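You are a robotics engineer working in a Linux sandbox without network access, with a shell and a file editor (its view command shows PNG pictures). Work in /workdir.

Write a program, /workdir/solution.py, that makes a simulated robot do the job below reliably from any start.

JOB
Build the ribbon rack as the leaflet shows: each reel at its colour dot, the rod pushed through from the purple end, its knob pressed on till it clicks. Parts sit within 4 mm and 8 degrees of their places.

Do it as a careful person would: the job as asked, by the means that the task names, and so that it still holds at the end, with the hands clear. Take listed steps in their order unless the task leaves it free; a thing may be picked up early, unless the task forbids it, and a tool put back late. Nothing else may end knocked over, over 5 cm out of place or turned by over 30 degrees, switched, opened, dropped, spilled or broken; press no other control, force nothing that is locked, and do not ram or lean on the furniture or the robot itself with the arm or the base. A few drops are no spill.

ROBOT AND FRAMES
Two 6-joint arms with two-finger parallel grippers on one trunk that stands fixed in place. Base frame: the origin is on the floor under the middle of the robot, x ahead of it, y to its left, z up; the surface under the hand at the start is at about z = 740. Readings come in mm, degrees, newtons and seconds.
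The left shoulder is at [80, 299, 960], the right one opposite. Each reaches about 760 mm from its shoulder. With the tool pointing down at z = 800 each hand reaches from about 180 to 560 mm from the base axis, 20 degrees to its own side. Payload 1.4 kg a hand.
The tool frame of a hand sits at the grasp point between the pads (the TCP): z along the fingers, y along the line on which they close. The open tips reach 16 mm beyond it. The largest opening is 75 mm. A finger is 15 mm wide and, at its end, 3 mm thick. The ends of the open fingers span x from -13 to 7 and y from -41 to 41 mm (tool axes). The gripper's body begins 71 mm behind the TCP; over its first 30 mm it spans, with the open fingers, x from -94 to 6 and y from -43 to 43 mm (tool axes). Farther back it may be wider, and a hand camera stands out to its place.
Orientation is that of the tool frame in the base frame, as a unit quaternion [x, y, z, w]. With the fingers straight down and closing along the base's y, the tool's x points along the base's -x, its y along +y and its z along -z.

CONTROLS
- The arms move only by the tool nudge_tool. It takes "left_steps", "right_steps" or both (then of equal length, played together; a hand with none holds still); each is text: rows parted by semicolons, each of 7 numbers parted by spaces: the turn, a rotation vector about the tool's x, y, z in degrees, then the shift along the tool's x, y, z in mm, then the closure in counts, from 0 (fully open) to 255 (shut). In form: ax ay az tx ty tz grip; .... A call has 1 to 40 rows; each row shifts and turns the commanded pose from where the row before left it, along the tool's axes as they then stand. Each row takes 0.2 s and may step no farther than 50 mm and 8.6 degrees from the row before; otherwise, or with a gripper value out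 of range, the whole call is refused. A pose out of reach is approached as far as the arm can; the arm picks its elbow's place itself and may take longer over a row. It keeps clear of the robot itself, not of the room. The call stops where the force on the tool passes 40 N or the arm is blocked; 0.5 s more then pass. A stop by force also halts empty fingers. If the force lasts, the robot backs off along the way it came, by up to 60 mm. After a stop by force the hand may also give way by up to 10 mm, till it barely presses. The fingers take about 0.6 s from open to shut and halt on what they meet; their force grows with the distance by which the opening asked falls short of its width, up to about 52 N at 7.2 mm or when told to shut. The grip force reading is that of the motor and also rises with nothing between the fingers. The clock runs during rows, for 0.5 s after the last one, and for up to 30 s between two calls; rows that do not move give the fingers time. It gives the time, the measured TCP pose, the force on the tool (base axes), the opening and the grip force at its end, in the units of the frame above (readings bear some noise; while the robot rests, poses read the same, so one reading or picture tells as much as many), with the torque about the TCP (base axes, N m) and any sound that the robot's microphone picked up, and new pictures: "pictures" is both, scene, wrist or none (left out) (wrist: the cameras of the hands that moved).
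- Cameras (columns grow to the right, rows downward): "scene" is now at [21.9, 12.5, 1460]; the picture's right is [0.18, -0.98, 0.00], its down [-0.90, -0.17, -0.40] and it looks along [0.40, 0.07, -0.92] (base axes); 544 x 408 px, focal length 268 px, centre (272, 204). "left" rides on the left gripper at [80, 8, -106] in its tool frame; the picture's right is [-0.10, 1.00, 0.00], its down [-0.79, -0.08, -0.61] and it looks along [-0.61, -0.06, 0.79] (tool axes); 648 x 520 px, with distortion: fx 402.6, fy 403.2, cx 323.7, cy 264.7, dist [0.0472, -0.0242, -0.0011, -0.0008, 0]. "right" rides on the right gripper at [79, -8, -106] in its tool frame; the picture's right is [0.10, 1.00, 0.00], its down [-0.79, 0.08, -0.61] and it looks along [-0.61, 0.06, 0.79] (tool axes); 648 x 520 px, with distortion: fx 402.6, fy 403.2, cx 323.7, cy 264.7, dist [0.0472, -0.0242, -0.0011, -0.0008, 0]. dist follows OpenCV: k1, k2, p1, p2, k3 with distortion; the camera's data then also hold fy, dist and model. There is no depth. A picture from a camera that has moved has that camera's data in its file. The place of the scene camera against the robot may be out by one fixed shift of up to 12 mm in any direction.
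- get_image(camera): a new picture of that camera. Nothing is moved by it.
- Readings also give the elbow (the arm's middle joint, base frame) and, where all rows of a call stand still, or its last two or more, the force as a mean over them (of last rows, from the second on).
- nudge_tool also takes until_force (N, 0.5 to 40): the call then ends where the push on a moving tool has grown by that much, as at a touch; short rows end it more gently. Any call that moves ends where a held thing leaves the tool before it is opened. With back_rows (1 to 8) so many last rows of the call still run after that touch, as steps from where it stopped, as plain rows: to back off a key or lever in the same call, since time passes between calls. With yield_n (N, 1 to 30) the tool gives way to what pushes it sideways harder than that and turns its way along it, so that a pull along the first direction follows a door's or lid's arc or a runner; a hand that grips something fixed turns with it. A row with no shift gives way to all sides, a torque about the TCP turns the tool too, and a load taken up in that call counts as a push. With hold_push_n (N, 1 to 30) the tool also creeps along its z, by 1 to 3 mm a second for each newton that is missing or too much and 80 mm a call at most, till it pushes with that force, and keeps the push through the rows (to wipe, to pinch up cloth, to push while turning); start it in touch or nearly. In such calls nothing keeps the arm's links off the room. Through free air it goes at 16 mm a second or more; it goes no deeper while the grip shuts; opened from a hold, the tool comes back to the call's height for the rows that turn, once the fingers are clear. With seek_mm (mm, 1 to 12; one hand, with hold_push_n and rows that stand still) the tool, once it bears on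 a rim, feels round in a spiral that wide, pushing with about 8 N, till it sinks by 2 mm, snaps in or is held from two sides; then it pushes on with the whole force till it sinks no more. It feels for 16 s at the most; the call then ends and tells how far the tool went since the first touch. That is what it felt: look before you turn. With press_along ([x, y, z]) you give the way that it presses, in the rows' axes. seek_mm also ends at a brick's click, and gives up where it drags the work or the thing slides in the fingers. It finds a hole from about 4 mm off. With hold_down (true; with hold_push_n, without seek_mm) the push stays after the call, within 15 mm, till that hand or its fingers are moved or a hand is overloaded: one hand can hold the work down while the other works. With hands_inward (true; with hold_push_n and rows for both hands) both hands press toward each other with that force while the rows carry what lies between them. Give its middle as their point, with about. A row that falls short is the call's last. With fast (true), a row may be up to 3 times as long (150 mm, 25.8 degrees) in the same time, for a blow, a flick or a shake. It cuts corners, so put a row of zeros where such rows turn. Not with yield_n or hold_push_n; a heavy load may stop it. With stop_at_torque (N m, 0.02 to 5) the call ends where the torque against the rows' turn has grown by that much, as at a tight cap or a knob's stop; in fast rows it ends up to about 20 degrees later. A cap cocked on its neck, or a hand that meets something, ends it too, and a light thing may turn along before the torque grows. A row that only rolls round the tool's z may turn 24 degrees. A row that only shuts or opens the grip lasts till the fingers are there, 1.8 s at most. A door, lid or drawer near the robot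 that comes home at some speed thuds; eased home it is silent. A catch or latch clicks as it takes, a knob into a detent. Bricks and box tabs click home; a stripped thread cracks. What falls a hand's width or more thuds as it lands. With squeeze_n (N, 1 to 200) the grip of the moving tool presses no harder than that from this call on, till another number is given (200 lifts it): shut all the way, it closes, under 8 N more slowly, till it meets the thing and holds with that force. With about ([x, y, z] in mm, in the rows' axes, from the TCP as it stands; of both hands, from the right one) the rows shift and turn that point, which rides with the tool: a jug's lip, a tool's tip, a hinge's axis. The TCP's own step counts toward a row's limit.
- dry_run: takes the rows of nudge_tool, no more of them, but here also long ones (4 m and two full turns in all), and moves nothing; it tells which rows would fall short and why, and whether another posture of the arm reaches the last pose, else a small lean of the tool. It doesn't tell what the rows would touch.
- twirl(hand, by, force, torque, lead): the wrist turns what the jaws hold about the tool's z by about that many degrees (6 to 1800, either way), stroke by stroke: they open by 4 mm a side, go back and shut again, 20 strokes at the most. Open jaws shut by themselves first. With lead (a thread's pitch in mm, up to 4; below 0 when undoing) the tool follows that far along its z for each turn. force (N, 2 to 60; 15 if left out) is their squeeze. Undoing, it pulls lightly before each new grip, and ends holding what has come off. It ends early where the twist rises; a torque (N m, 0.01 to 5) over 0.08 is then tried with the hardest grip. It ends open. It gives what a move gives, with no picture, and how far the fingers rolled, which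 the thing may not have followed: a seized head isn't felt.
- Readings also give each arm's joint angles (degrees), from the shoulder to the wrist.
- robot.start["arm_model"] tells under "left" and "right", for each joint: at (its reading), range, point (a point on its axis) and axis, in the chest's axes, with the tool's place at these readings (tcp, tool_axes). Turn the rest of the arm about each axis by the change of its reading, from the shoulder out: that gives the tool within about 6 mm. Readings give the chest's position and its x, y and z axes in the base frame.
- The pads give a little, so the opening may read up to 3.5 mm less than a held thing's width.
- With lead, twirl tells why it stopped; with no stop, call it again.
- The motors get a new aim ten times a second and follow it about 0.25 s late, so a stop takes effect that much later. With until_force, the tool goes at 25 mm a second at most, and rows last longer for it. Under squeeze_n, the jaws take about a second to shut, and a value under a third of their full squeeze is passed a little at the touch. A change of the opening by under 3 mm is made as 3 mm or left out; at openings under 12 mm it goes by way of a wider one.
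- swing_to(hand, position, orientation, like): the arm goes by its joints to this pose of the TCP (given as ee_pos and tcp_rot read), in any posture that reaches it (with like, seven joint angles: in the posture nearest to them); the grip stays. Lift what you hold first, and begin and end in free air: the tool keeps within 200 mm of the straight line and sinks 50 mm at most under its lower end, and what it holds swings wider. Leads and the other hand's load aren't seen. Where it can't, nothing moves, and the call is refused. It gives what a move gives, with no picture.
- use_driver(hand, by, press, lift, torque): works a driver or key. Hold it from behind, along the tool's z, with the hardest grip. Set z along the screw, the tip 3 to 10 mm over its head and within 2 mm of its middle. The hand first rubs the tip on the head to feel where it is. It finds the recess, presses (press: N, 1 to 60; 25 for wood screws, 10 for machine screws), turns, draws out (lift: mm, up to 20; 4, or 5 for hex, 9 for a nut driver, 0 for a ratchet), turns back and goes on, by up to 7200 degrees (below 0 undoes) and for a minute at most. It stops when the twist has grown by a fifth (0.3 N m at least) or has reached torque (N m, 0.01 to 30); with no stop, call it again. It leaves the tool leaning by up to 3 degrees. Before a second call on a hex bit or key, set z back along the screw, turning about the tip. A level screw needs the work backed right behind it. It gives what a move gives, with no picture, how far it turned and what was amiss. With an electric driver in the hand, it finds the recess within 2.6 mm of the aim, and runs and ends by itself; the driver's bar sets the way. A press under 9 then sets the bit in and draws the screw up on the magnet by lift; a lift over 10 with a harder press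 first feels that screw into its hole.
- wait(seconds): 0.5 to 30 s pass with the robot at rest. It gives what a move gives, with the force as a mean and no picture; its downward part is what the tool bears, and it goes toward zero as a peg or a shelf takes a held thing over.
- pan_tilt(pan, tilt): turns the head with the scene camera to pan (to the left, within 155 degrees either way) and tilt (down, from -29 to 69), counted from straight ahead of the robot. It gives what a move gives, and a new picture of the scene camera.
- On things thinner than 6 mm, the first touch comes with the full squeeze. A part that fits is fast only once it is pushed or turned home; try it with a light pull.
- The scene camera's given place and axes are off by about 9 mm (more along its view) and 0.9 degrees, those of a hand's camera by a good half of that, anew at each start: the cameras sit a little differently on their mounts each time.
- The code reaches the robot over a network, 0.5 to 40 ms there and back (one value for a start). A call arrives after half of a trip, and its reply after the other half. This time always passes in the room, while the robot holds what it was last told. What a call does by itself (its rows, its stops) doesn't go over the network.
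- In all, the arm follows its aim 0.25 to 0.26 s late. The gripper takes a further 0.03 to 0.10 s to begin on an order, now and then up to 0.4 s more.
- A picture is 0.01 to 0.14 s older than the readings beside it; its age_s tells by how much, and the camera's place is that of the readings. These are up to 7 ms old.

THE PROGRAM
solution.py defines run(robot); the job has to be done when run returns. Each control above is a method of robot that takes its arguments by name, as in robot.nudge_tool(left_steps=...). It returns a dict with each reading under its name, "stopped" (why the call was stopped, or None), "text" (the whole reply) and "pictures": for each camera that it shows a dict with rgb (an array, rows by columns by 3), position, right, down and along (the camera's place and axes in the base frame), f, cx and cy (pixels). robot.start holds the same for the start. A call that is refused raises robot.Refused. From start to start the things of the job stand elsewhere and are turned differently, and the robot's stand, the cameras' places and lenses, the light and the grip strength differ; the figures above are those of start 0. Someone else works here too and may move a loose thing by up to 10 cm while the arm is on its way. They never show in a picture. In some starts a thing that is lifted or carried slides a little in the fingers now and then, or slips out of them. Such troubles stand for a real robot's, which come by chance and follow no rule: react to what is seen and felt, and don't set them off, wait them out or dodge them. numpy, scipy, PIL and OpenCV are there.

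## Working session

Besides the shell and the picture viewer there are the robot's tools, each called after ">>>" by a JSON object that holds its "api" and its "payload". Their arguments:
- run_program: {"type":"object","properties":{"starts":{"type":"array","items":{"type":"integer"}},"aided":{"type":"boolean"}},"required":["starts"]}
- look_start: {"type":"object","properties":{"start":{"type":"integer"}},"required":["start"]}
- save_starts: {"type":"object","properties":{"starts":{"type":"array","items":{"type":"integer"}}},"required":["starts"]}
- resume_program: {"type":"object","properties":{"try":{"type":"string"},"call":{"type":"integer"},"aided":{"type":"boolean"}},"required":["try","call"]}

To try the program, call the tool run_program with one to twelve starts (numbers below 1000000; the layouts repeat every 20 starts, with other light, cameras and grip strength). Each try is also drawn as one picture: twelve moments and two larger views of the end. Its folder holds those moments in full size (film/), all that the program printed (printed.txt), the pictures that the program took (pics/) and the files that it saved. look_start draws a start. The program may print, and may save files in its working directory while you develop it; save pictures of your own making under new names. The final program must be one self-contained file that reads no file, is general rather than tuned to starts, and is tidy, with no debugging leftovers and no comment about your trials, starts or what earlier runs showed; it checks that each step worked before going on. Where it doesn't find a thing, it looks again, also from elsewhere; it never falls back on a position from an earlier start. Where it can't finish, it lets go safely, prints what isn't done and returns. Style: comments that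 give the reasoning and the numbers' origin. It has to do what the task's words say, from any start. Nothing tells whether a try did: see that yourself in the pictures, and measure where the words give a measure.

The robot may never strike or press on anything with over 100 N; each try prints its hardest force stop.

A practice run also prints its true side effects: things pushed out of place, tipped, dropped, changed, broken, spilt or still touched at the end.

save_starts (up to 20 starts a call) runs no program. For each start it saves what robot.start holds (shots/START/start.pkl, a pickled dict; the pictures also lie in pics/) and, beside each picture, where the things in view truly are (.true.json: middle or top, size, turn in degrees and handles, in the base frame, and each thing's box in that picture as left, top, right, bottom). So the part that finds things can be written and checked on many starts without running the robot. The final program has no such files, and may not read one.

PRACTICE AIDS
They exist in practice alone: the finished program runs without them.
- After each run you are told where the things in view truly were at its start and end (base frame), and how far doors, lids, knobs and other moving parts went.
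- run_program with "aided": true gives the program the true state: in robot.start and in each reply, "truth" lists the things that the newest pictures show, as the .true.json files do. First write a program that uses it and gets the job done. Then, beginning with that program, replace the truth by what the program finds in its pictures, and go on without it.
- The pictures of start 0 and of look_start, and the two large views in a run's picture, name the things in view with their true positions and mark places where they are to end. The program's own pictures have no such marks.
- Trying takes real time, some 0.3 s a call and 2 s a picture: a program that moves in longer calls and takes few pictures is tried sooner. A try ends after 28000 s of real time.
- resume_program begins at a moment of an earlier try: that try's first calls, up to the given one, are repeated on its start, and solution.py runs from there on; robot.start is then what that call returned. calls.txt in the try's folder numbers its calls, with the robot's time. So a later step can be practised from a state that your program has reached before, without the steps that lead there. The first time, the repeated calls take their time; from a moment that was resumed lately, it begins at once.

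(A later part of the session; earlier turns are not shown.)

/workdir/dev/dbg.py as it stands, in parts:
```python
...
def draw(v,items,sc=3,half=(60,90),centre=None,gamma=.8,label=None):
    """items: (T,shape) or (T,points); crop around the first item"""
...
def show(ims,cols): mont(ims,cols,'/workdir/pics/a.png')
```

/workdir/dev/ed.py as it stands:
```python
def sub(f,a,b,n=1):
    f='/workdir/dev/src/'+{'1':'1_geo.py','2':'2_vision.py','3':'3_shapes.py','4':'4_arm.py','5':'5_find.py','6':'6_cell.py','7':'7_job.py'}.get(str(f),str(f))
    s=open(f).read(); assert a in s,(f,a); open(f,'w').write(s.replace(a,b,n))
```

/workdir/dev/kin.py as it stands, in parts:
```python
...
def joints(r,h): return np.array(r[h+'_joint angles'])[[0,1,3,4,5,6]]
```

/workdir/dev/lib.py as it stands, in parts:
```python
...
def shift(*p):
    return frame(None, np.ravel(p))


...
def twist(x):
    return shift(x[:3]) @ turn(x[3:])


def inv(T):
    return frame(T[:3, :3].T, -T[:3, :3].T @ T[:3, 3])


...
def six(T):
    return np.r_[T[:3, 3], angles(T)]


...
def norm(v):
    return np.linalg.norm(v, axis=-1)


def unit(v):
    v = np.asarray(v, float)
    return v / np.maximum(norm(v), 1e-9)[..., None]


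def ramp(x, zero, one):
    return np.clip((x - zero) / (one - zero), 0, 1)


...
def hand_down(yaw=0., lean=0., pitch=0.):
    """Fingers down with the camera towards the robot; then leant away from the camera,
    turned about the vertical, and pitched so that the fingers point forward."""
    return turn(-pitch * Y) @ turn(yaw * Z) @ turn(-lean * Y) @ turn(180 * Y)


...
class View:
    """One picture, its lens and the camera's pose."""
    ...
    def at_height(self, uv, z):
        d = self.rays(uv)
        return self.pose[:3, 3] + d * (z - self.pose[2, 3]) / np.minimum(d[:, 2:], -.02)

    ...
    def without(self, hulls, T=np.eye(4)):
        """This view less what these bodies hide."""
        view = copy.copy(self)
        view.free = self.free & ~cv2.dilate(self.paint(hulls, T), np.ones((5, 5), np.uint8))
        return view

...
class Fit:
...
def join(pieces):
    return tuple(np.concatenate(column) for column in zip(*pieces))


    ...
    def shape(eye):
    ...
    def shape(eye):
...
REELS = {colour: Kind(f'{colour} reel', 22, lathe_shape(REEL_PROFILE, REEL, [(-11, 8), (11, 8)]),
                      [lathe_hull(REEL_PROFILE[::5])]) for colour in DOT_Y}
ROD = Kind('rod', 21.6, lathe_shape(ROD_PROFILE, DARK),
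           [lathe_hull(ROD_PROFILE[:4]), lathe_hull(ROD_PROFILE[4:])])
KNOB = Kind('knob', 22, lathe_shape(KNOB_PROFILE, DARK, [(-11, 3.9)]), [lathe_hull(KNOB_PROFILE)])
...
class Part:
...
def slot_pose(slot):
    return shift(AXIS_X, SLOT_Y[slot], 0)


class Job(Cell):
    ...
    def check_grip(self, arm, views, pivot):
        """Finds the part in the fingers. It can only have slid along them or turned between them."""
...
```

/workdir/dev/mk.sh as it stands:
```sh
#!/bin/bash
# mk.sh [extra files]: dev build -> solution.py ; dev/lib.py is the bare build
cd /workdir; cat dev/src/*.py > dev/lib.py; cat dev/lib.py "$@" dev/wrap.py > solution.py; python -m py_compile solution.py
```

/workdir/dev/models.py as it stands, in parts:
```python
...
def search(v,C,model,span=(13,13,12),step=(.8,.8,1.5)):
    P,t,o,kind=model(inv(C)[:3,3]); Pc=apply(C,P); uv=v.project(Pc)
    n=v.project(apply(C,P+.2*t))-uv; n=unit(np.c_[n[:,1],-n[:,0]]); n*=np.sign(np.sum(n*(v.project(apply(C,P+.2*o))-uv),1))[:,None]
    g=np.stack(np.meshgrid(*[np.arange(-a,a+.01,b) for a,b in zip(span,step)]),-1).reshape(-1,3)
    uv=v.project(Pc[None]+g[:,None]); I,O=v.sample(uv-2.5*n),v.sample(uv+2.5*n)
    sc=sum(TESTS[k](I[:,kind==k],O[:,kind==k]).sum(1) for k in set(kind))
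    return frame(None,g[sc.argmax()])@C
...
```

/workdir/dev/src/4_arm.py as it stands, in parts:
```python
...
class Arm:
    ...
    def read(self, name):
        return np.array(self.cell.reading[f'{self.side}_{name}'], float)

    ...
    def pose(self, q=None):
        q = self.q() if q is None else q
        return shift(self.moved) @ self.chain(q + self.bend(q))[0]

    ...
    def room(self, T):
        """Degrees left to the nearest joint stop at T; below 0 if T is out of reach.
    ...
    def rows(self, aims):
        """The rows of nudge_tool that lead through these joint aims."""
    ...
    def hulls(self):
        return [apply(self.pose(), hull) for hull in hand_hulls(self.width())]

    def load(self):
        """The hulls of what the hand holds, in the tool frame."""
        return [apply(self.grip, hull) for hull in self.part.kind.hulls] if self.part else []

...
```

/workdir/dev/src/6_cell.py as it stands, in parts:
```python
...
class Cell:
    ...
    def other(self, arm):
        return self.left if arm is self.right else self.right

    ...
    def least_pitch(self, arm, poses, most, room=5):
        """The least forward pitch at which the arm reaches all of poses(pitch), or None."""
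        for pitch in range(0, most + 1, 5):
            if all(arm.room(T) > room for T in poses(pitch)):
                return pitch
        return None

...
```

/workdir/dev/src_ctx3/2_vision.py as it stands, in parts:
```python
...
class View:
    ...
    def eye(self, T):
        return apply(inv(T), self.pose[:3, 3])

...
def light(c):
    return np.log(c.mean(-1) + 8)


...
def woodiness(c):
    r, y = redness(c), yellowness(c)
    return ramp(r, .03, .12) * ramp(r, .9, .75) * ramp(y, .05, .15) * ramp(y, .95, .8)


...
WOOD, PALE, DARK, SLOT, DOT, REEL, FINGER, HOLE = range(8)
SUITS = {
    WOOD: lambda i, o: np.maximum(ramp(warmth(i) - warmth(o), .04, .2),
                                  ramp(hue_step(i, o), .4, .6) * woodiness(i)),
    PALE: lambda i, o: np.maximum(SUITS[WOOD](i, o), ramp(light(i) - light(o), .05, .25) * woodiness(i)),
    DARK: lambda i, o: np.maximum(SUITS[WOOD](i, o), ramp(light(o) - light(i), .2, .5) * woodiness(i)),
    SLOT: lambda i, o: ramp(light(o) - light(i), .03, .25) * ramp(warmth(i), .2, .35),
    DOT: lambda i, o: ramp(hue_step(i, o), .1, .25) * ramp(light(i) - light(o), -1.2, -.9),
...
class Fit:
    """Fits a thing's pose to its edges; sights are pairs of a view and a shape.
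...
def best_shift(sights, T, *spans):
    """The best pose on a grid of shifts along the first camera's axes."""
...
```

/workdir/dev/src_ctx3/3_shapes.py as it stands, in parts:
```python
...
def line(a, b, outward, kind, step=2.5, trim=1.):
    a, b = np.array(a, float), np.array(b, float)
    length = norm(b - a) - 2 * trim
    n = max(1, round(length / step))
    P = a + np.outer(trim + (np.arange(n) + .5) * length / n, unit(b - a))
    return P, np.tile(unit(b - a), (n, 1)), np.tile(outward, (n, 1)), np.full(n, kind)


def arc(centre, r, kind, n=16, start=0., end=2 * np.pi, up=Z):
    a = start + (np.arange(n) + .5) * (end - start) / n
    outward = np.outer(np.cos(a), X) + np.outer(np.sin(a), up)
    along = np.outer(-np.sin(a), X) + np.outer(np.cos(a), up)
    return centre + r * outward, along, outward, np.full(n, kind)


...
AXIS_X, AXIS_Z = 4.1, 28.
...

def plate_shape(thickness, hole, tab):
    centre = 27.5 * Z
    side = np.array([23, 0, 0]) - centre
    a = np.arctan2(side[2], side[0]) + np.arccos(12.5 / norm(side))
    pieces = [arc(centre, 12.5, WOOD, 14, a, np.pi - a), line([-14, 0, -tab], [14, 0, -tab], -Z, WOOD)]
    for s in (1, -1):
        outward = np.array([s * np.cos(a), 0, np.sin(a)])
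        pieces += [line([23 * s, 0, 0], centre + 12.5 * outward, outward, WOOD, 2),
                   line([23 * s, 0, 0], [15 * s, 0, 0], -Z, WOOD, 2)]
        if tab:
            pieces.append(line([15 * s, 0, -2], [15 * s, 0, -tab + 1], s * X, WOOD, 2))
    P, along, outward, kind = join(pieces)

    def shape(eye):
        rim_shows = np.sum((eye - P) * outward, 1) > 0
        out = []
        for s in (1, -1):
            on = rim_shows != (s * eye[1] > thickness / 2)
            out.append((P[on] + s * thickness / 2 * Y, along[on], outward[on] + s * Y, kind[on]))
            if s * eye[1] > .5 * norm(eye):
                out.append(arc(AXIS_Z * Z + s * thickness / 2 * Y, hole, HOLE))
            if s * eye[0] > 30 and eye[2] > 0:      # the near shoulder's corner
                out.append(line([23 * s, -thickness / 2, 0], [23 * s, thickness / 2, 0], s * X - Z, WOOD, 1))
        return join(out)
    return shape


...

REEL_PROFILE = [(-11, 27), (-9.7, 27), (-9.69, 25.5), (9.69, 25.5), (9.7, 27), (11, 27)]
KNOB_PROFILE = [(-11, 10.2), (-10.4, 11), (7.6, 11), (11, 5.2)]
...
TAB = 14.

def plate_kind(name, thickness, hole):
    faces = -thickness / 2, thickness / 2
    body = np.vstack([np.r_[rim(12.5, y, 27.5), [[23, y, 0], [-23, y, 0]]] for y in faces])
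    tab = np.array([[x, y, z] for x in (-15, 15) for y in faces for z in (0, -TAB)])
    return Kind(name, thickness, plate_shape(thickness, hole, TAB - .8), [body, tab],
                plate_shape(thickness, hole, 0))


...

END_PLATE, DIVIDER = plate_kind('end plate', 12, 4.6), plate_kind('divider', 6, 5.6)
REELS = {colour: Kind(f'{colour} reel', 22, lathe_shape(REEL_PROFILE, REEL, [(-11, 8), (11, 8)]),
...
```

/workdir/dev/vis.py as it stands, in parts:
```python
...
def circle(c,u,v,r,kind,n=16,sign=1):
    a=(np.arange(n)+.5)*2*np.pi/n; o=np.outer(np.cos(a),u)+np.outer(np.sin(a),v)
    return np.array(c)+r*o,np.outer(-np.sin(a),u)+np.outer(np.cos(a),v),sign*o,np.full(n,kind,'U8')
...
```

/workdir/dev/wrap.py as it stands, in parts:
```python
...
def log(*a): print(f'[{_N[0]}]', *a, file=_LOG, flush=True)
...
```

View /workdir/pics/a.png

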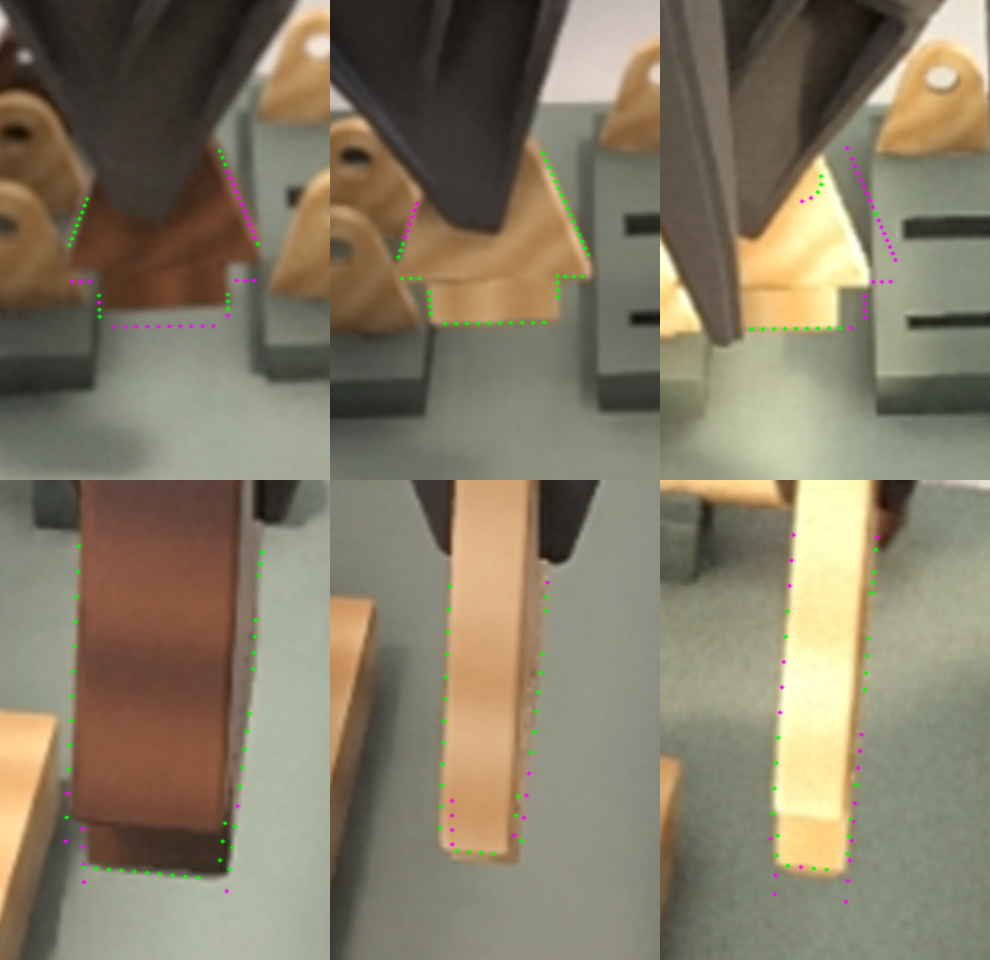

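```bash
cd /workdir; dev/py <<'P'
ims=[]
for run,n in (('019_start6',45),('019_start2',80),('019_start5',300),('019_start5',315),('019_start7',75),('019_start5',487)):
    v=load(run)[n]; uv,good,T,_=v.marks[-1]
    sc=2.5 if n!=487 else 1.5; im=cv2.resize((255*(v.rgb/255.)**.8).astype(np.uint8),None,fx=sc,fy=sc,interpolation=cv2.INTER_CUBIC)
    for p,g in zip(uv,good): cv2.circle(im,tuple(np.round(((p+.5)*sc-.5)*16).astype(int)),20,(0,255,0) if g else (255,0,255),-1,cv2.LINE_AA,4)
    c=(uv.min(0)+uv.max(0))/2
    ims.append(np.ascontiguousarray(cv2.getRectSubPix(im,(340,440),tuple(float(round(x*sc)) for x in c))[::-1,::-1,::-1]))
show(ims,3)
P
```

```text
(no output)
```

View /workdir/pics/a.png

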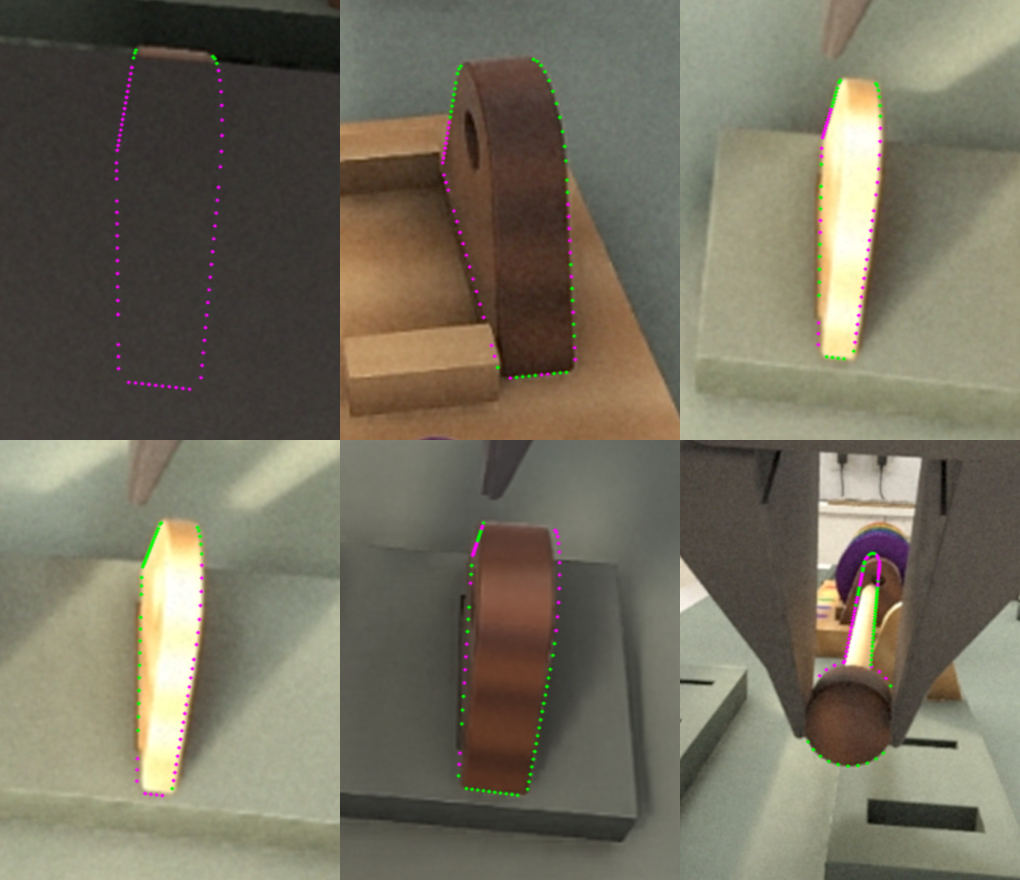

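```bash
cd /workdir; python dev/v.py 019_start6 2 0.75 45r 35r 37r 40r; dev/py <<'P'
V=load('019_start6'); print(V[45].pose[:3,3], [ (n,V[n].pose[:3,3].round()) for n in V])
J=pickle.load(open('runs/019_start6/joints.pkl','rb'))
for j in J:
    if j['n']==44: print(j['q'],j['T'][:3,3])
P
grep -n "elbow" runs/019_start6/calls.txt | head -3; tail -5 runs/019_start6/calls.txt | cut -c1-200
```

```text
[ 102.83 -129.65  904.14] [(0, array([ 192.,  -12., 1075.])), (3, array([ 165.,   -0., 1065.])), (5, array([  84.,  146., 1050.])), (7, array([109.,  27., 944.])), (9, array([ 203.,  237., 1031.])), (11, array([287., 298., 970.])), (13, array([212., 414., 945.])), (15, array([137., 184., 907.])), (17, array([195., 146., 972.])), (20, array([  84.,   67., 1051.])), (22, array([106., 192., 947.])), (24, array([ 206.,  -22., 1032.])), (26, array([287., -82., 970.])), (28, array([ 214., -196.,  944.])), (30, array([138.,  31., 907.])), (32, array([195.,  66., 968.])), (34, array([ 185., -142., 1047.])), (36, array([ 248.,   51., 1011.])), (39, array([ 186.,  337., 1046.])), (41, array([ 322.,  232., 1046.])), (45, array([ 103., -130.,  904.])), (47, array([ 190.,  408., 1042.]))]
[ 46.5   -8.33 145.39  27.11 106.99  45.83] [ 225.52 -120.55  843.77]
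44 81.1 s nudge_tool
45 81.1 s get_image
46 81.4 s get_image
47 81.4 s get_image
48 82.6 s nudge_tool
```

View /workdir/pics/a.png

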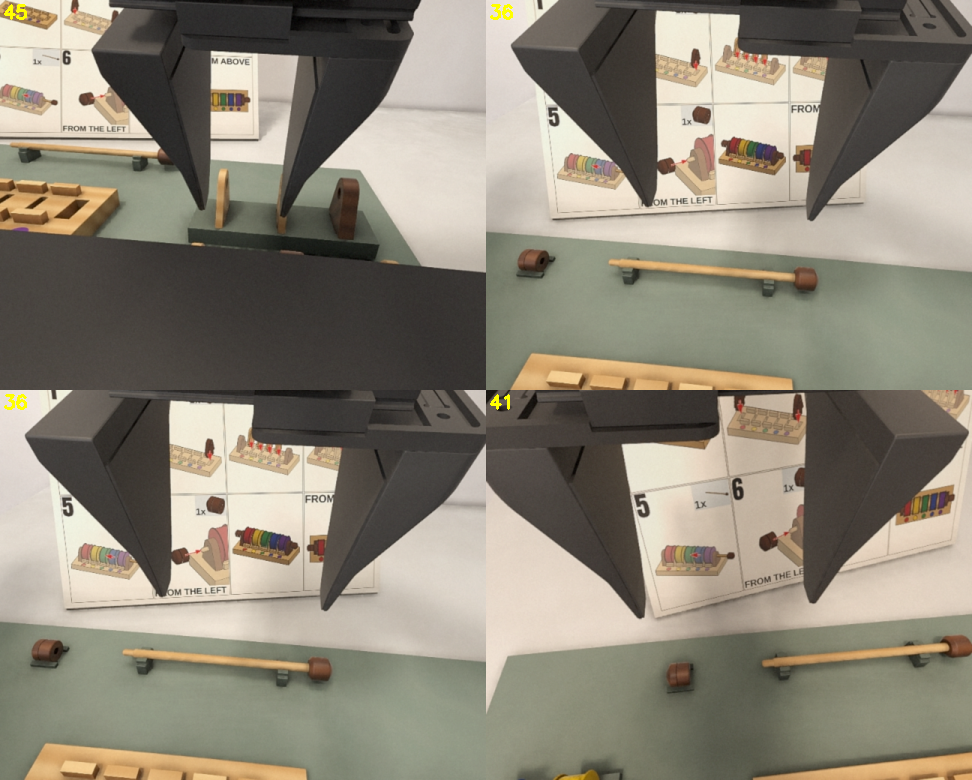

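```bash
cd /workdir; ls runs/019_start6/film; python - <<'P'
import cv2,glob
im=cv2.imread('/workdir/runs/019_start6/film.png'); print(im.shape)
h=im.shape[0]; cv2.imwrite('/workdir/pics/a.png',cv2.resize(im,None,fx=.62,fy=.62,interpolation=cv2.INTER_AREA))
P
```

```text
00_0s.png
01_9s.png
02_21s.png
03_26s.png
04_33s.png
05_42s.png
06_54s.png
07_60s.png
08_66s.png
09_71s.png
10_81s.png
11_83s.png
(1000, 1280, 3)
```

View /workdir/pics/a.png

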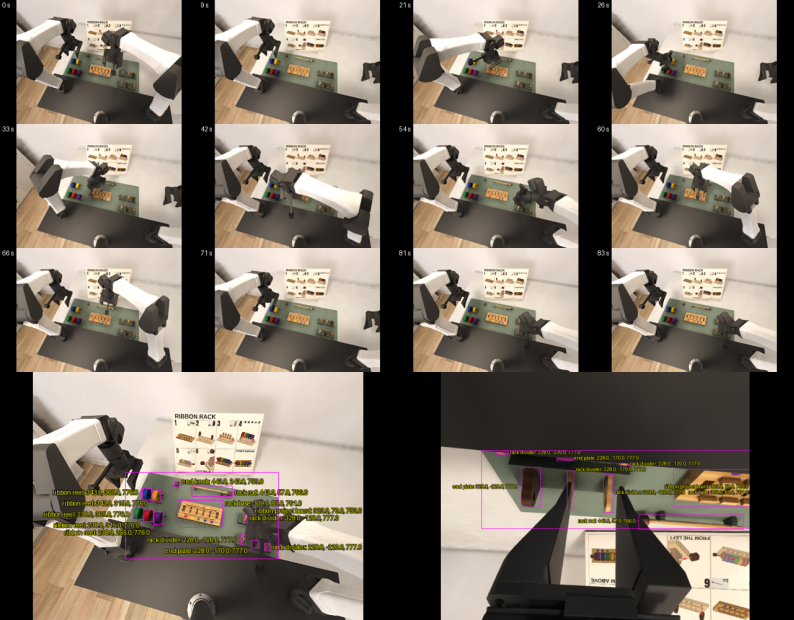

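```bash
cd /workdir; python dev/v.py 019_start6 3 0.5 5r 7r 15r 20r 22r 30r; dev/py <<'P'
V=load('019_start6')
import pickle
def edge(v,cols,rows,flip):
    pts=[]
    for u in cols:
        col=v.rgb[rows[0]:rows[1],u].mean(-1); d=np.abs(col[3:]-col[:-3]); 
        k=[i for i in range(len(d)) if d[i]>14]
        if k: 
            i=k[0] if not flip else k[-1]
            pts.append((u,rows[0]+i+(2.5 if not flip else .5)))
    return np.array(pts,float)
v=V[45]; p=edge(v,range(40,600,60),(10,300),0); print(p.T)
for z in (870,880,890,895): print(z,v.at_height(p,z)[:,0].round(1))
S=View(pickle.load(open('shots/6/start.pkl','rb'))['pictures']['scene']); cv2.imwrite('pics/b.png',cv2.resize(S.rgb[...,::-1].astype(np.uint8),None,fx=1.5,fy=1.5))
for u in (240,270,300,330,360):
    col=S.rgb[200:340,u].mean(-1); d=col[:-2]-col[2:]; i=np.argsort(-d)[:1]; uv=np.array([[u,201.+i[0]]]); print(uv,[S.at_height(uv,z)[0,0].round(1) for z in (870,880,890)])
P
```

```text
[[ 40.  100.  160.  220.  280.  340.  400.  460.  520.  580. ]
 [159.5 165.5 171.5 177.5 186.5 188.5 193.5 198.5 238.5 207.5]]
870 [145.9 145.9 145.9 145.9 146.6 145.8 145.7 145.7 154.2 145.4]
880 [133.3 133.3 133.3 133.3 133.8 133.2 133.2 133.1 139.1 132.9]
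890 [120.7 120.7 120.7 120.7 120.9 120.6 120.6 120.6 124.1 120.4]
895 [114.4 114.4 114.4 114.4 114.5 114.3 114.3 114.3 116.6 114.2]
[[240. 239.]] [np.float64(233.6), np.float64(230.2), np.float64(226.7)]
[[270. 224.]] [np.float64(288.7), np.float64(284.3), np.float64(280.0)]
[[300. 252.]] [np.float64(236.2), np.float64(232.7), np.float64(229.2)]
[[330. 290.]] [np.float64(167.6), np.float64(165.2), np.float64(162.9)]
[[360. 252.]] [np.float64(269.5), np.float64(265.5), np.float64(261.5)]
```

View /workdir/pics/a.png

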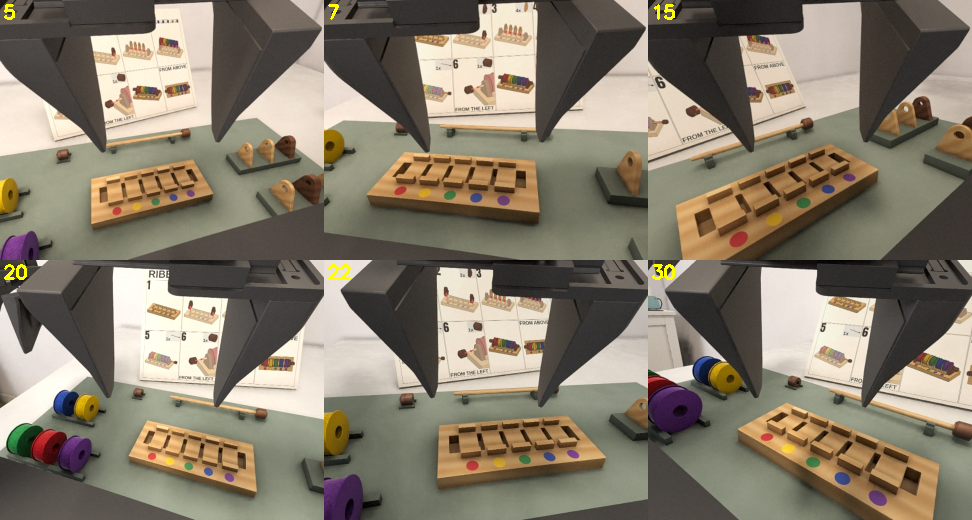

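```bash
cd /workdir; dev/py <<'P'
V=load('019_start6')
for n,cols in ((5,(150,250,350)),(20,(450,500)),(15,(40,80)),(30,(520,600)),(45,(100,300,400))):
    v=V[n]; pts=[]
    for u in cols:
        col=cv2.GaussianBlur(v.rgb,(0,0),1)[2:300,u].mean(-1); i=np.argmax(col>col[:5].mean()+22); pts.append((u,2+i))
    print(n,v.pose[:3,3],pts,[v.at_height(np.array(pts,float),z)[:,0].mean().round(1) for z in (850,860,870,880,890)])
print(pickle.load(open('shots/6/start.pkl','rb'))['arm_model']['right']['point'])
P
```

```text
5 [  84.06  146.04 1050.44] [(150, np.int64(72)), (250, np.int64(43)), (350, np.int64(13))] [np.float64(163.7), np.float64(159.7), np.float64(155.7), np.float64(151.8), np.float64(147.8)]
20 [  84.07   67.04 1050.93] [(450, np.int64(65)), (500, np.int64(170))] [np.float64(192.0), np.float64(186.6), np.float64(181.2), np.float64(175.9), np.float64(170.5)]
15 [137.29 183.59 906.98] [(40, np.int64(134)), (80, np.int64(96))] [np.float64(159.6), np.float64(155.7), np.float64(151.8), np.float64(147.9), np.float64(143.9)]
30 [137.81  31.36 906.7 ] [(520, np.int64(50)), (600, np.int64(123))] [np.float64(159.8), np.float64(155.9), np.float64(152.0), np.float64(148.1), np.float64(144.3)]
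45 [ 102.83 -129.65  904.14] [(100, np.int64(166)), (300, np.int64(208)), (400, np.int64(195))] [np.float64(174.0), np.float64(160.9), np.float64(147.7), np.float64(134.6), np.float64(121.4)]
[[60.0, -300.0, -40.9], [73.1, -284.9, 0.0], [73.1, -284.9, 0.0], [151.1, -195.1, 235.7], [316.3, -4.9, 249.6], [342.3, 25.0, 175.7], [316.3, -4.6, 140.3]]
```

```bash
cd /workdir; python - <<'P'
import sys; sys.path.insert(0,'/workdir/dev')
from ed import sub
sub(4,'''        ahead = T[:3, 3] - self.points[0]
''','''        camera = (T @ self.mount)[:3, 3]
        if camera[0] < DECK_X + 35 and camera[2] < DECK_Z + 30:
            return -90
        ahead = T[:3, 3] - self.points[0]
''')
sub(4,"\n\nclass Arm:","\n# Front edge and top of the deck that the arms stand on; a hand's camera has to stay off it.\nDECK_X, DECK_Z = 160, 860\n\n\nclass Arm:")
P
dev/mk.sh dev/exp5.py; dev/py <<'P'
class Rb: pass
r=Rb(); r.start=pickle.load(open('shots/0/start.pkl','rb'))
j=Job(r); L,R=j.arms
for a in j.arms: a.mount=shift(80,8*a.sign,-106)
print(R.limits.T)
for bx,by in ((309,35),(309,85),(359,85),(409,35),(409,85),(459,35),(459,85),(509,35),(509,85)):
    B=shift(bx,by,765.5); row=[]
    for arm in (R,L):
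        for slot in (0,1,2,3,4,5):
            ps=[j.least_pitch(arm,lambda p:[shift(0,0,up)@B@slot_pose(slot)@shift(0,0,32)@hand_down(pitch=p) for up in (0,72)],45,room) for room in (5,15)]
            row.append('/'.join('--' if p is None else f'{p:2d}' for p in ps))
        row.append('|')
    for x,y in ((-81,-205),(-81,-305),(19,-205),(19,-305)):
        ok=[p for p in range(0,41,5) if all(R.room(shift(0,0,up)@B@shift(x,y,30.5)@hand_down(pitch=p))>5 for up in (0,72))]
        row.append(f'{ok[0]}-{ok[-1]}' if ok else 'none')
    print(bx,by,*row)
P
```

```text
[[-148.  -88.    2.  -88.    2. -118.]
 [ 173.  118.  175.   88.  178.  118.]]
309 35  5/10  0/ 5  0/ 0  0/ 0  0/ 0  0/ 0 |  0/ 0  0/ 0  0/ 0  0/ 0  0/ 0  0/ 0 | 0-5 0-5 0-40 0-40
309 85 25/25 10/15  0/ 5  0/ 0  0/ 0  0/ 0 |  0/ 0  0/ 0  0/ 0  0/ 0  0/ 0  0/ 0 | 0-5 0-5 0-40 0-40
359 85 35/35 20/25 10/15  5/10  0/ 5  0/ 0 |  0/ 0  0/ 0  0/ 0  0/ 0  0/ 0  0/ 0 | 0-5 0-5 0-40 0-40
409 35 25/30 15/20 10/15  5/10  0/ 5  0/ 0 |  0/ 0  0/ 0  0/ 0  0/ 5  0/ 5 10/10 | 0-40 0-40 0-40 0-40
409 85 40/45 30/35 20/25 15/15  5/10  0/ 5 |  0/ 0  0/ 0  0/ 0  0/ 0  0/ 0  0/ 5 | 0-40 0-40 0-40 0-40
459 35 35/40 30/30 20/25 15/15 10/10  5/10 |  0/ 5  0/ 5  5/10 10/10 15/15 20/20 | 0-40 0-40 0-40 0-40
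459 85 --/-- 40/45 30/35 25/25 20/20 10/15 |  0/ 0  0/ 0  0/ 5  0/ 5  5/10 10/15 | 0-40 0-40 0-40 0-40
509 35 45/-- 40/40 30/35 25/30 20/25 15/20 | 10/10 10/15 15/15 20/20 25/25 30/35 | 0-40 0-40 5-40 5-40
509 85 --/-- --/-- 40/45 35/40 30/30 25/25 |  5/10  5/10 10/10 15/15 15/20 20/25 | 0-40 0-40 10-40 5-40
```

```bash
cd /workdir; python - <<'P'
import sys; sys.path.insert(0,'/workdir/dev')
from ed import sub
s=open('dev/src/3_shapes.py').read()
a=s.index("def plate_shape("); b=s.index("REEL_PROFILE =")
s=s[:a]+'''def silhouette(edges, inside, eye):
    """The edge points that have the thing on one side of their line of sight and air on the other."""
    P, along, _, kinds = edges
    ray = unit(P - eye)
    n = unit(np.cross(ray, along))

    def hits(aside):
        return inside((P + aside * n)[:, None] + np.arange(-60, 60, .6)[:, None] * ray[:, None]).any(1)

    plus, minus = hits(-.4) & ~hits(.12), hits(.4) & ~hits(-.12)
    on = plus | minus
    return P[on], along[on], np.where(plus[:, None], n, -n)[on], kinds[on]


def plate_shape(thickness, hole, kind, tab):
    top = [(12.5 * np.cos(a), 27.5 + 12.5 * np.sin(a)) for a in np.radians(np.linspace(20, 90, 8))]
    profile = [(15, -tab), (15, 0)] * (tab > 0) + [(23, 0)] + top
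    widths, heights = np.array(profile).T
    pieces = []
    for s in (1, -1):
        for y in -thickness / 2, thickness / 2:
            for (x0, z0), (x1, z1) in zip([(0, -tab)] + profile, profile):
                pieces.append(line([s * x0, y, z0], [s * x1, y, z1], Z, kind, 2, .5))
        for x, z in [(15, -tab)] * (tab > 0) + [(23, 0)]:
            pieces.append(line([s * x, -thickness / 2, z], [s * x, thickness / 2, z], Z, kind, 1))
    edges = join(pieces)

    def inside(Q):
        return (abs(Q[..., 1]) < thickness / 2) & (abs(Q[..., 0]) < np.interp(Q[..., 2], heights, widths, 0, 0))

    def shape(eye):
        # Seen from a side, the rounded top shows a line across where the sight grazes it.
        to_eye = eye[[0, 2]] - [0, 27.5]
        a = np.arctan2(*to_eye[::-1]) - np.sign(eye[0]) * -np.arccos(12.5 / max(13, norm(to_eye)))
        crest = np.array([12.5 * np.cos(a), 0, 27.5 + 12.5 * np.sin(a)])
        out = [silhouette(join([edges, line(crest - thickness / 2 * Y, crest + thickness / 2 * Y, Z, kind, 1)]),
                          inside, eye)]
        if abs(eye[1]) > .5 * norm(eye):
            out.append(arc(AXIS_Z * Z + np.sign(eye[1]) * thickness / 2 * Y, hole, HOLE))
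        return join(out)
    return shape


def lathe_shape(profile, kind, holes=()):
    """A thing turned about its y axis; profile lists (y, radius)."""
    ys, radii = np.array(profile, float).T

    def inside(Q):
        return np.hypot(Q[..., 0], Q[..., 2]) < np.interp(Q[..., 1], ys, radii, 0, 0)

    def shape(eye):
        away, azimuth = np.hypot(eye[0], eye[2]), np.arctan2(eye[2], eye[0])
        pieces = [arc(y * Y, r, kind, int(12 + 1.5 * r), azimuth, azimuth + 2 * np.pi)
                  for y, r in profile]
        for (y0, r0), (y1, r1) in zip(profile, profile[1:]):
            if y1 - y0 > 2:
                half = np.arccos(np.clip((r0 + (r1 - r0) / (y1 - y0) * (eye[1] - y0)) / away, -1, 1))
                for a in (azimuth + half, azimuth - half):
                    o = np.array([np.cos(a), 0, np.sin(a)])
                    pieces.append(line(r0 * o + y0 * Y, r1 * o + y1 * Y, o, kind, 2 + (y1 - y0) / 80, .5))
        P, *_, kinds = edges = silhouette(join(pieces), inside, eye)
        kinds[np.hypot(P[:, 0], P[:, 2]) < 4.1] = PALE      # only the rod's shaft is so thin
        return join([edges] + [arc(y * Y, r, HOLE) for y, r in holes
                               if (eye[1] - y) * np.sign(y) > .35 * norm(eye)])
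    return shape


'''+s[b:]
s=s.replace("- np.sign(eye[0]) * -np.arccos","+ np.sign(eye[0]) * np.arccos")
s=s.replace("def plate_kind(name, thickness, hole):","def plate_kind(name, thickness, hole, wood):")
s=s.replace("plate_shape(thickness, hole, TAB - .8)","plate_shape(thickness, hole, wood, TAB - .8)").replace("plate_shape(thickness, hole, 0))","plate_shape(thickness, hole, wood, 0))")
s=s.replace("plate_kind('end plate', 12, 4.6), plate_kind('divider', 6, 5.6)","plate_kind('end plate', 12, 4.6, DARK), plate_kind('divider', 6, 5.6, PALE)")
open('dev/src/3_shapes.py','w').write(s)
sub(2 if False else 1,"","") if False else None
s=open('dev/src/2_vision.py').read()
s=s.replace('''    return ramp(r, .03, .12) * ramp(r, .9, .75) * ramp(y, .05, .15) * ramp(y, .95, .8)
''','''    glare = ramp(c[..., 0], 235, 248)     # in bright light pale wood clips to yellow or white
    return np.maximum(ramp(r, .03, .12) * ramp(r, .9, .75) * ramp(y, .05, .15), glare) * ramp(y, .95, .8)
''')
s=s.replace('''    PALE: lambda i, o: np.maximum(SUITS[WOOD](i, o), ramp(light(i) - light(o), .05, .25) * woodiness(i)),
''','''    PALE: lambda i, o: np.maximum(SUITS[WOOD](i, o), ramp(light(i) - light(o), .05, .25)
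                                  * woodiness(i) * (1 - .5 * woodiness(o))),
''')
open('dev/src/2_vision.py','w').write(s)
P
dev/mk.sh dev/exp5.py; cat > dev/t40.py <<'P'
# offline: refine views, perturbed priors
import re,glob
rng=np.random.default_rng(0); ims=[]
for d in sorted(glob.glob('runs/019_*')):
    run=d[5:]; V=load(run); out=[]
    for l in open(d+'/log.txt'):
        m=re.match(r'\[(\d+)\]\s+refine (end plate|divider)',l)
        if not m: continue
        v=V[int(m[1])]; kind=END_PLATE if m[2][0]=='e' else DIVIDER; T=v.marks[-1][2]; res=[]
        for k in range(3):
            P=T@twist(rng.normal(0,[2.5,2.5,1.5,.2,.2,1])*(k>0))
            g=best_shift([(v,kind.seen)],P,(8,.8),(8,.8),(4,2))
            f=Fit([(v,kind.seen)],g,(5,5,2.5,.3,.5,3),(6,3,2),P); res.append(np.r_[six(inv(T)@f.pose)[[0,1,2,5]],f.share])
        res=np.array(res); out.append(f'{m[1]}:{res[:,4].min():.2f}/{res[:,:3].std(0).max():.1f}')
        if res[:,4].min()<.7 and len(ims)<10: ims.append(draw(v,[(f.pose,kind.seen)],2.5,(40,80),label=run[-1]+':'+m[1]))
    print(run,*out)
show(ims,5)
P
dev/py < dev/t40.py
```

```text
019_start2 43:0.90/0.1 80:0.72/0.1 110:0.92/0.1 144:0.90/0.7
019_start3 45:0.87/0.1 81:0.74/0.3 115:0.94/0.1 150:0.79/0.4
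019_start4 45:0.87/0.1
019_start5 45:0.99/0.4 75:0.84/0.3 103:0.90/0.2 137:0.77/0.2 264:0.85/0.3 300:0.90/0.2 315:0.88/1.2
019_start6 45:0.14/0.2
019_start7 45:0.76/0.1 75:0.73/0.2 107:0.87/0.9 147:0.91/0.4 184:0.86/0.5 213:0.87/0.7
```

View /workdir/pics/a.png

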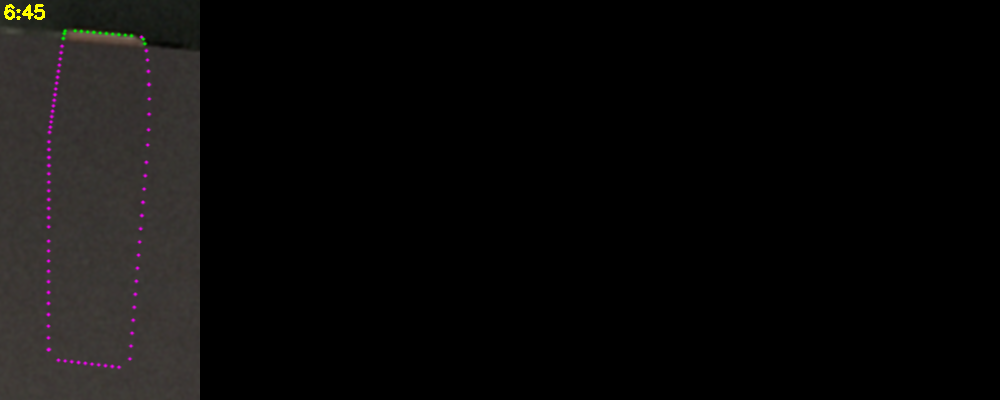

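```bash
cd /workdir; cat >> dev/dbg.py <<'P'
import lib as _lib, re, glob
LOG=[]
_lib.log=lambda *a: LOG.append(a)
KINDS={k.name:k for k in [END_PLATE,DIVIDER,ROD,KNOB,*REELS.values()]}
_S={}
def state(run,n):
    if run not in _S: _S[run]=pickle.load(open(f'/workdir/runs/{run}/states.pkl','rb'))
    st=pickle.loads(_S[run][n])
    def part(p):
        if p is None: return None
        q=Part.__new__(Part); q.__dict__.update(p[1]); q.kind=KINDS[p[0]]; return q
    class R: start=st['reading']
    j=Job(R); j.__dict__.update(st['rest']); j.built=[part(p) for p in st['built']]; j.loose=[part(p) for p in st['loose']]
    for a,d in zip(j.arms,st['arms']): a.__dict__.update(d); a.part=part(d['part'])
    return j
def calls(run,pat): return [(int(re.match(r'\[(\d+)',l)[1]),l) for l in open(f'/workdir/runs/{run}/log.txt') if re.search(pat,l) and l[0]=='[']
P
cat > dev/t41.py <<'P'
ims=[]
for d in sorted(glob.glob('runs/019_*')):
    run=d[5:]; V=load(run)
    for n,l in calls(run,'  grip (end|div)'):
        j=state(run,n-1); arm=[a for a in j.arms if a.part][0]
        own,side=V[n],V[n-1]; side.pose=side.marks[-1][3]; G0=arm.grip.copy()
        try: j.check_grip(arm,[own,side],AXIS_Z*Z)
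        except Trouble as e: print(e)
        a=LOG[-1]; print(run[-1],n,a[1][:3],a[2][[0,2,4]],a[3],a[4],a[5][[0,2,4]])
        if a[4]<.75 and len(ims)<12: ims+=[draw(v,[(arm.pose()@arm.grip,arm.part.kind.shape)],4 if v is side else 2,(36,50) if v is side else (40,100),label=run[-1]+':'+str(n)) for v in (side,own)]
if ims: show([np.hstack(ims[i:i+2]) for i in range(0,len(ims),2)],2)
P
dev/py < dev/t41.py
```

```text
2 54 end [ 0.33  0.87 -0.93] 125 0.69 [0.49 0.25 0.96]
2 90 end [-0.21  1.07 -0.02] 120 0.74 [0.48 0.25 0.99]
2 119 end [-1.63 -0.94 -1.6 ] 107 0.73 [0.47 0.27 0.88]
2 156 div [ 0.9   0.19 -0.42] 128 0.94 [0.63 0.27 1.29]
3 55 end [-0.58  1.74 -0.2 ] 129 0.75 [0.34 0.31 0.73]
3 93 end [-1.38 -0.96 -2.42] 101 0.65 [0.36 0.32 0.81]
3 128 end [ 0.58  1.57 -0.06] 99 0.76 [0.35 0.33 0.76]
3 161 div [-0.41  1.52 -0.46] 111 0.85 [0.61 0.33 1.23]
4 54 end [ 0.54  1.2  -0.37] 127 0.69 [0.56 0.24 0.98]
5 55 end [-1.99  1.1  -1.77] 146 0.77 [0.39 0.4  0.78]
5 84 end [-0.26  2.02  0.73] 109 0.71 [0.34 0.37 0.73]
5 112 end [-0.24  1.34 -1.92] 111 0.76 [0.55 0.45 1.1 ]
5 147 div [-0.79  1.36 -0.82] 99 0.75 [0.58 0.4  1.15]
5 239 div [ 6.44 -0.09  0.29] 105 0.84 [0.53 0.28 1.06]
5 274 div [-0.29  0.49 -0.09] 84 0.71 [0.49 0.33 1.03]
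5 325 div [ 1.38 -0.23  1.  ] 108 0.74 [0.38 0.37 0.87]
7 55 end [-0.53  3.06 -0.53] 128 0.72 [0.53 0.24 0.96]
7 84 end [ 0.31 -0.35  0.24] 118 0.69 [0.32 0.32 0.78]
7 116 div [-1.12  1.2  -0.72] 95 0.65 [0.64 0.51 1.2 ]
7 158 div [-1.12  1.7  -0.89] 116 0.77 [0.36 0.32 0.84]
7 193 div [-0.   -0.1   0.48] 111 0.77 [0.31 0.31 0.75]
7 222 div [-0.38 -0.12  0.58] 110 0.77 [0.34 0.32 0.81]
```

View /workdir/pics/a.png

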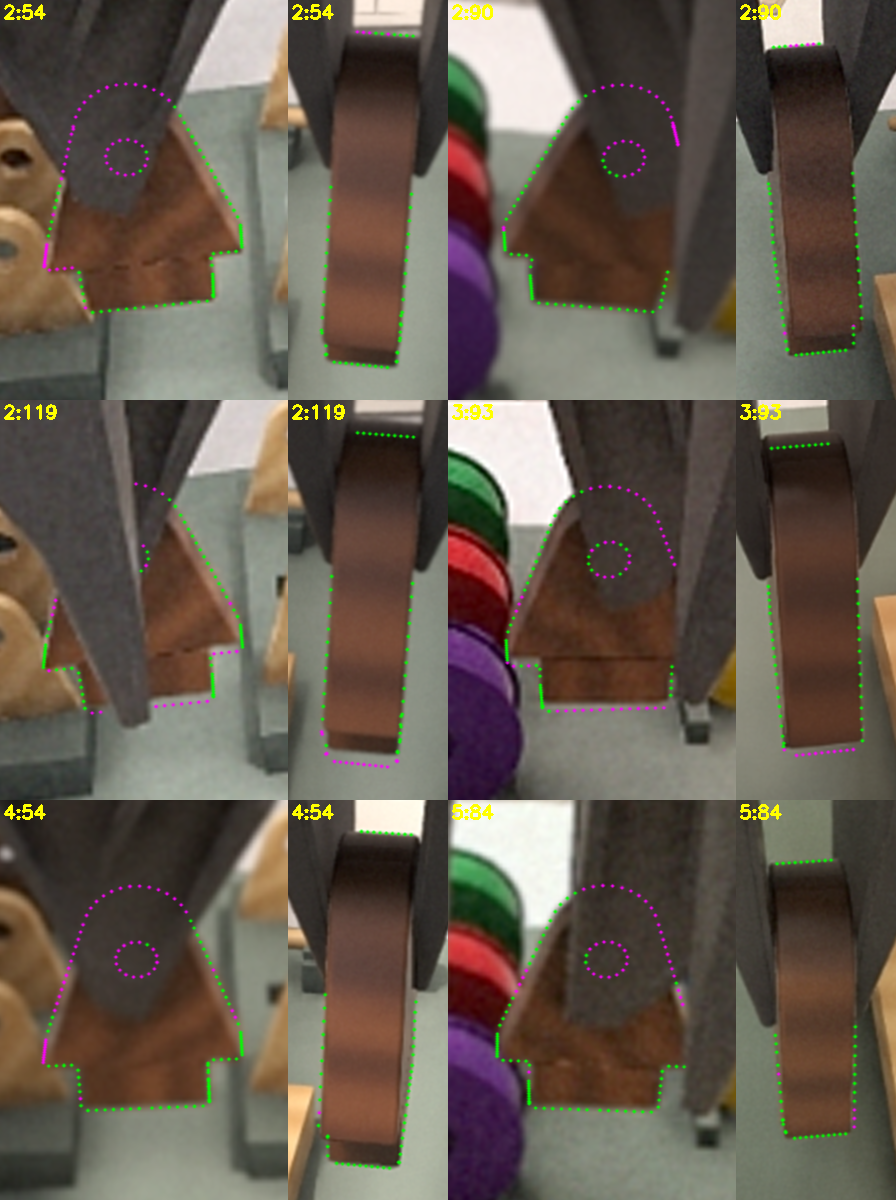

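```bash
cd /workdir; python - <<'P'
import sys; sys.path.insert(0,'/workdir/dev')
from ed import sub
s=open('dev/src/3_shapes.py').read()
a=s.index("        # Seen from a side, the rounded top"); b=s.index("        if abs(eye[1]) > .5 * norm(eye):")
s=s[:a]+'''        out = [silhouette(edges, inside, eye)]
        if not tab:     # where the sight grazes the rounded top; in the fingers that lies in the dark
            to_eye = eye[[0, 2]] - [0, 27.5]
            a = np.arctan2(*to_eye[::-1]) + np.sign(eye[0]) * np.arccos(12.5 / max(13, norm(to_eye)))
            crest = np.array([12.5 * np.cos(a), 0, 27.5 + 12.5 * np.sin(a)])
            out.append(silhouette(line(crest - thickness / 2 * Y, crest + thickness / 2 * Y, Z, kind, 1), inside, eye))
'''+s[b:]
s=s.replace("line([s * x, -thickness / 2, z], [s * x, thickness / 2, z], Z, kind, 1))","line([s * x, -thickness / 2, z], [s * x, thickness / 2, z], Z, kind, 1.3))")
open('dev/src/3_shapes.py','w').write(s)
s=open('dev/t41.py').read()
s=s.replace("G0=arm.grip.copy()","side=side.without(arm.hulls()); G0=arm.grip.copy()")
open('dev/t41.py','w').write(s)
P
dev/mk.sh dev/exp5.py; dev/py < dev/t41.py
```

```text
2 54 end [ 0.45  0.9  -0.68] 107 0.88 [0.6  0.27 1.19]
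2 90 end [-0.14  1.11  0.17] 101 0.96 [0.57 0.28 1.18]
2 119 end [-0.55  1.41  0.01] 105 0.91 [0.7  0.3  1.28]
2 156 div [1.44 0.36 0.93] 111 0.97 [0.84 0.35 1.69]
3 55 end [-0.71  1.57 -0.54] 112 0.93 [0.36 0.33 0.79]
3 93 end [-0.76  0.57 -1.23] 107 0.98 [0.35 0.3  0.7 ]
3 128 end [ 0.29  1.16 -0.53] 94 0.97 [0.41 0.4  0.9 ]
3 161 div [-0.43  1.56 -0.42] 98 1.0 [0.75 0.39 1.49]
4 54 end [0.86 1.23 0.2 ] 105 0.84 [0.8  0.31 1.41]
5 55 end [-1.14  1.84 -0.56] 119 0.96 [0.43 0.33 0.97]
5 84 end [-0.32  2.12  0.63] 89 0.9 [0.46 0.45 1.03]
5 112 end [ 0.13  1.23 -1.1 ] 100 0.99 [0.53 0.43 1.23]
5 147 div [-0.74  1.23 -0.68] 89 0.94 [0.72 0.4  1.38]
5 239 div [6.73 0.04 0.83] 89 0.9 [0.73 0.41 1.45]
5 274 div [-0.5   0.02 -0.38] 76 0.84 [0.66 0.57 1.25]
5 325 div [ 1.24 -0.39  0.63] 96 0.93 [0.51 0.45 1.11]
7 55 end [-0.45  3.06 -0.42] 107 0.9 [0.74 0.29 1.34]
7 84 end [ 0.02 -0.57 -0.45] 98 0.83 [0.41 0.37 0.92]
7 116 div [-0.81  1.47 -0.23] 92 0.9 [0.76 0.51 1.42]
7 158 div [-0.94  1.91 -0.38] 98 0.94 [0.44 0.37 1.03]
7 193 div [-0.1  -0.09  0.25] 97 0.96 [0.46 0.39 1.07]
7 222 div [-0.37 -0.06  0.6 ] 94 0.94 [0.49 0.4  1.15]
```

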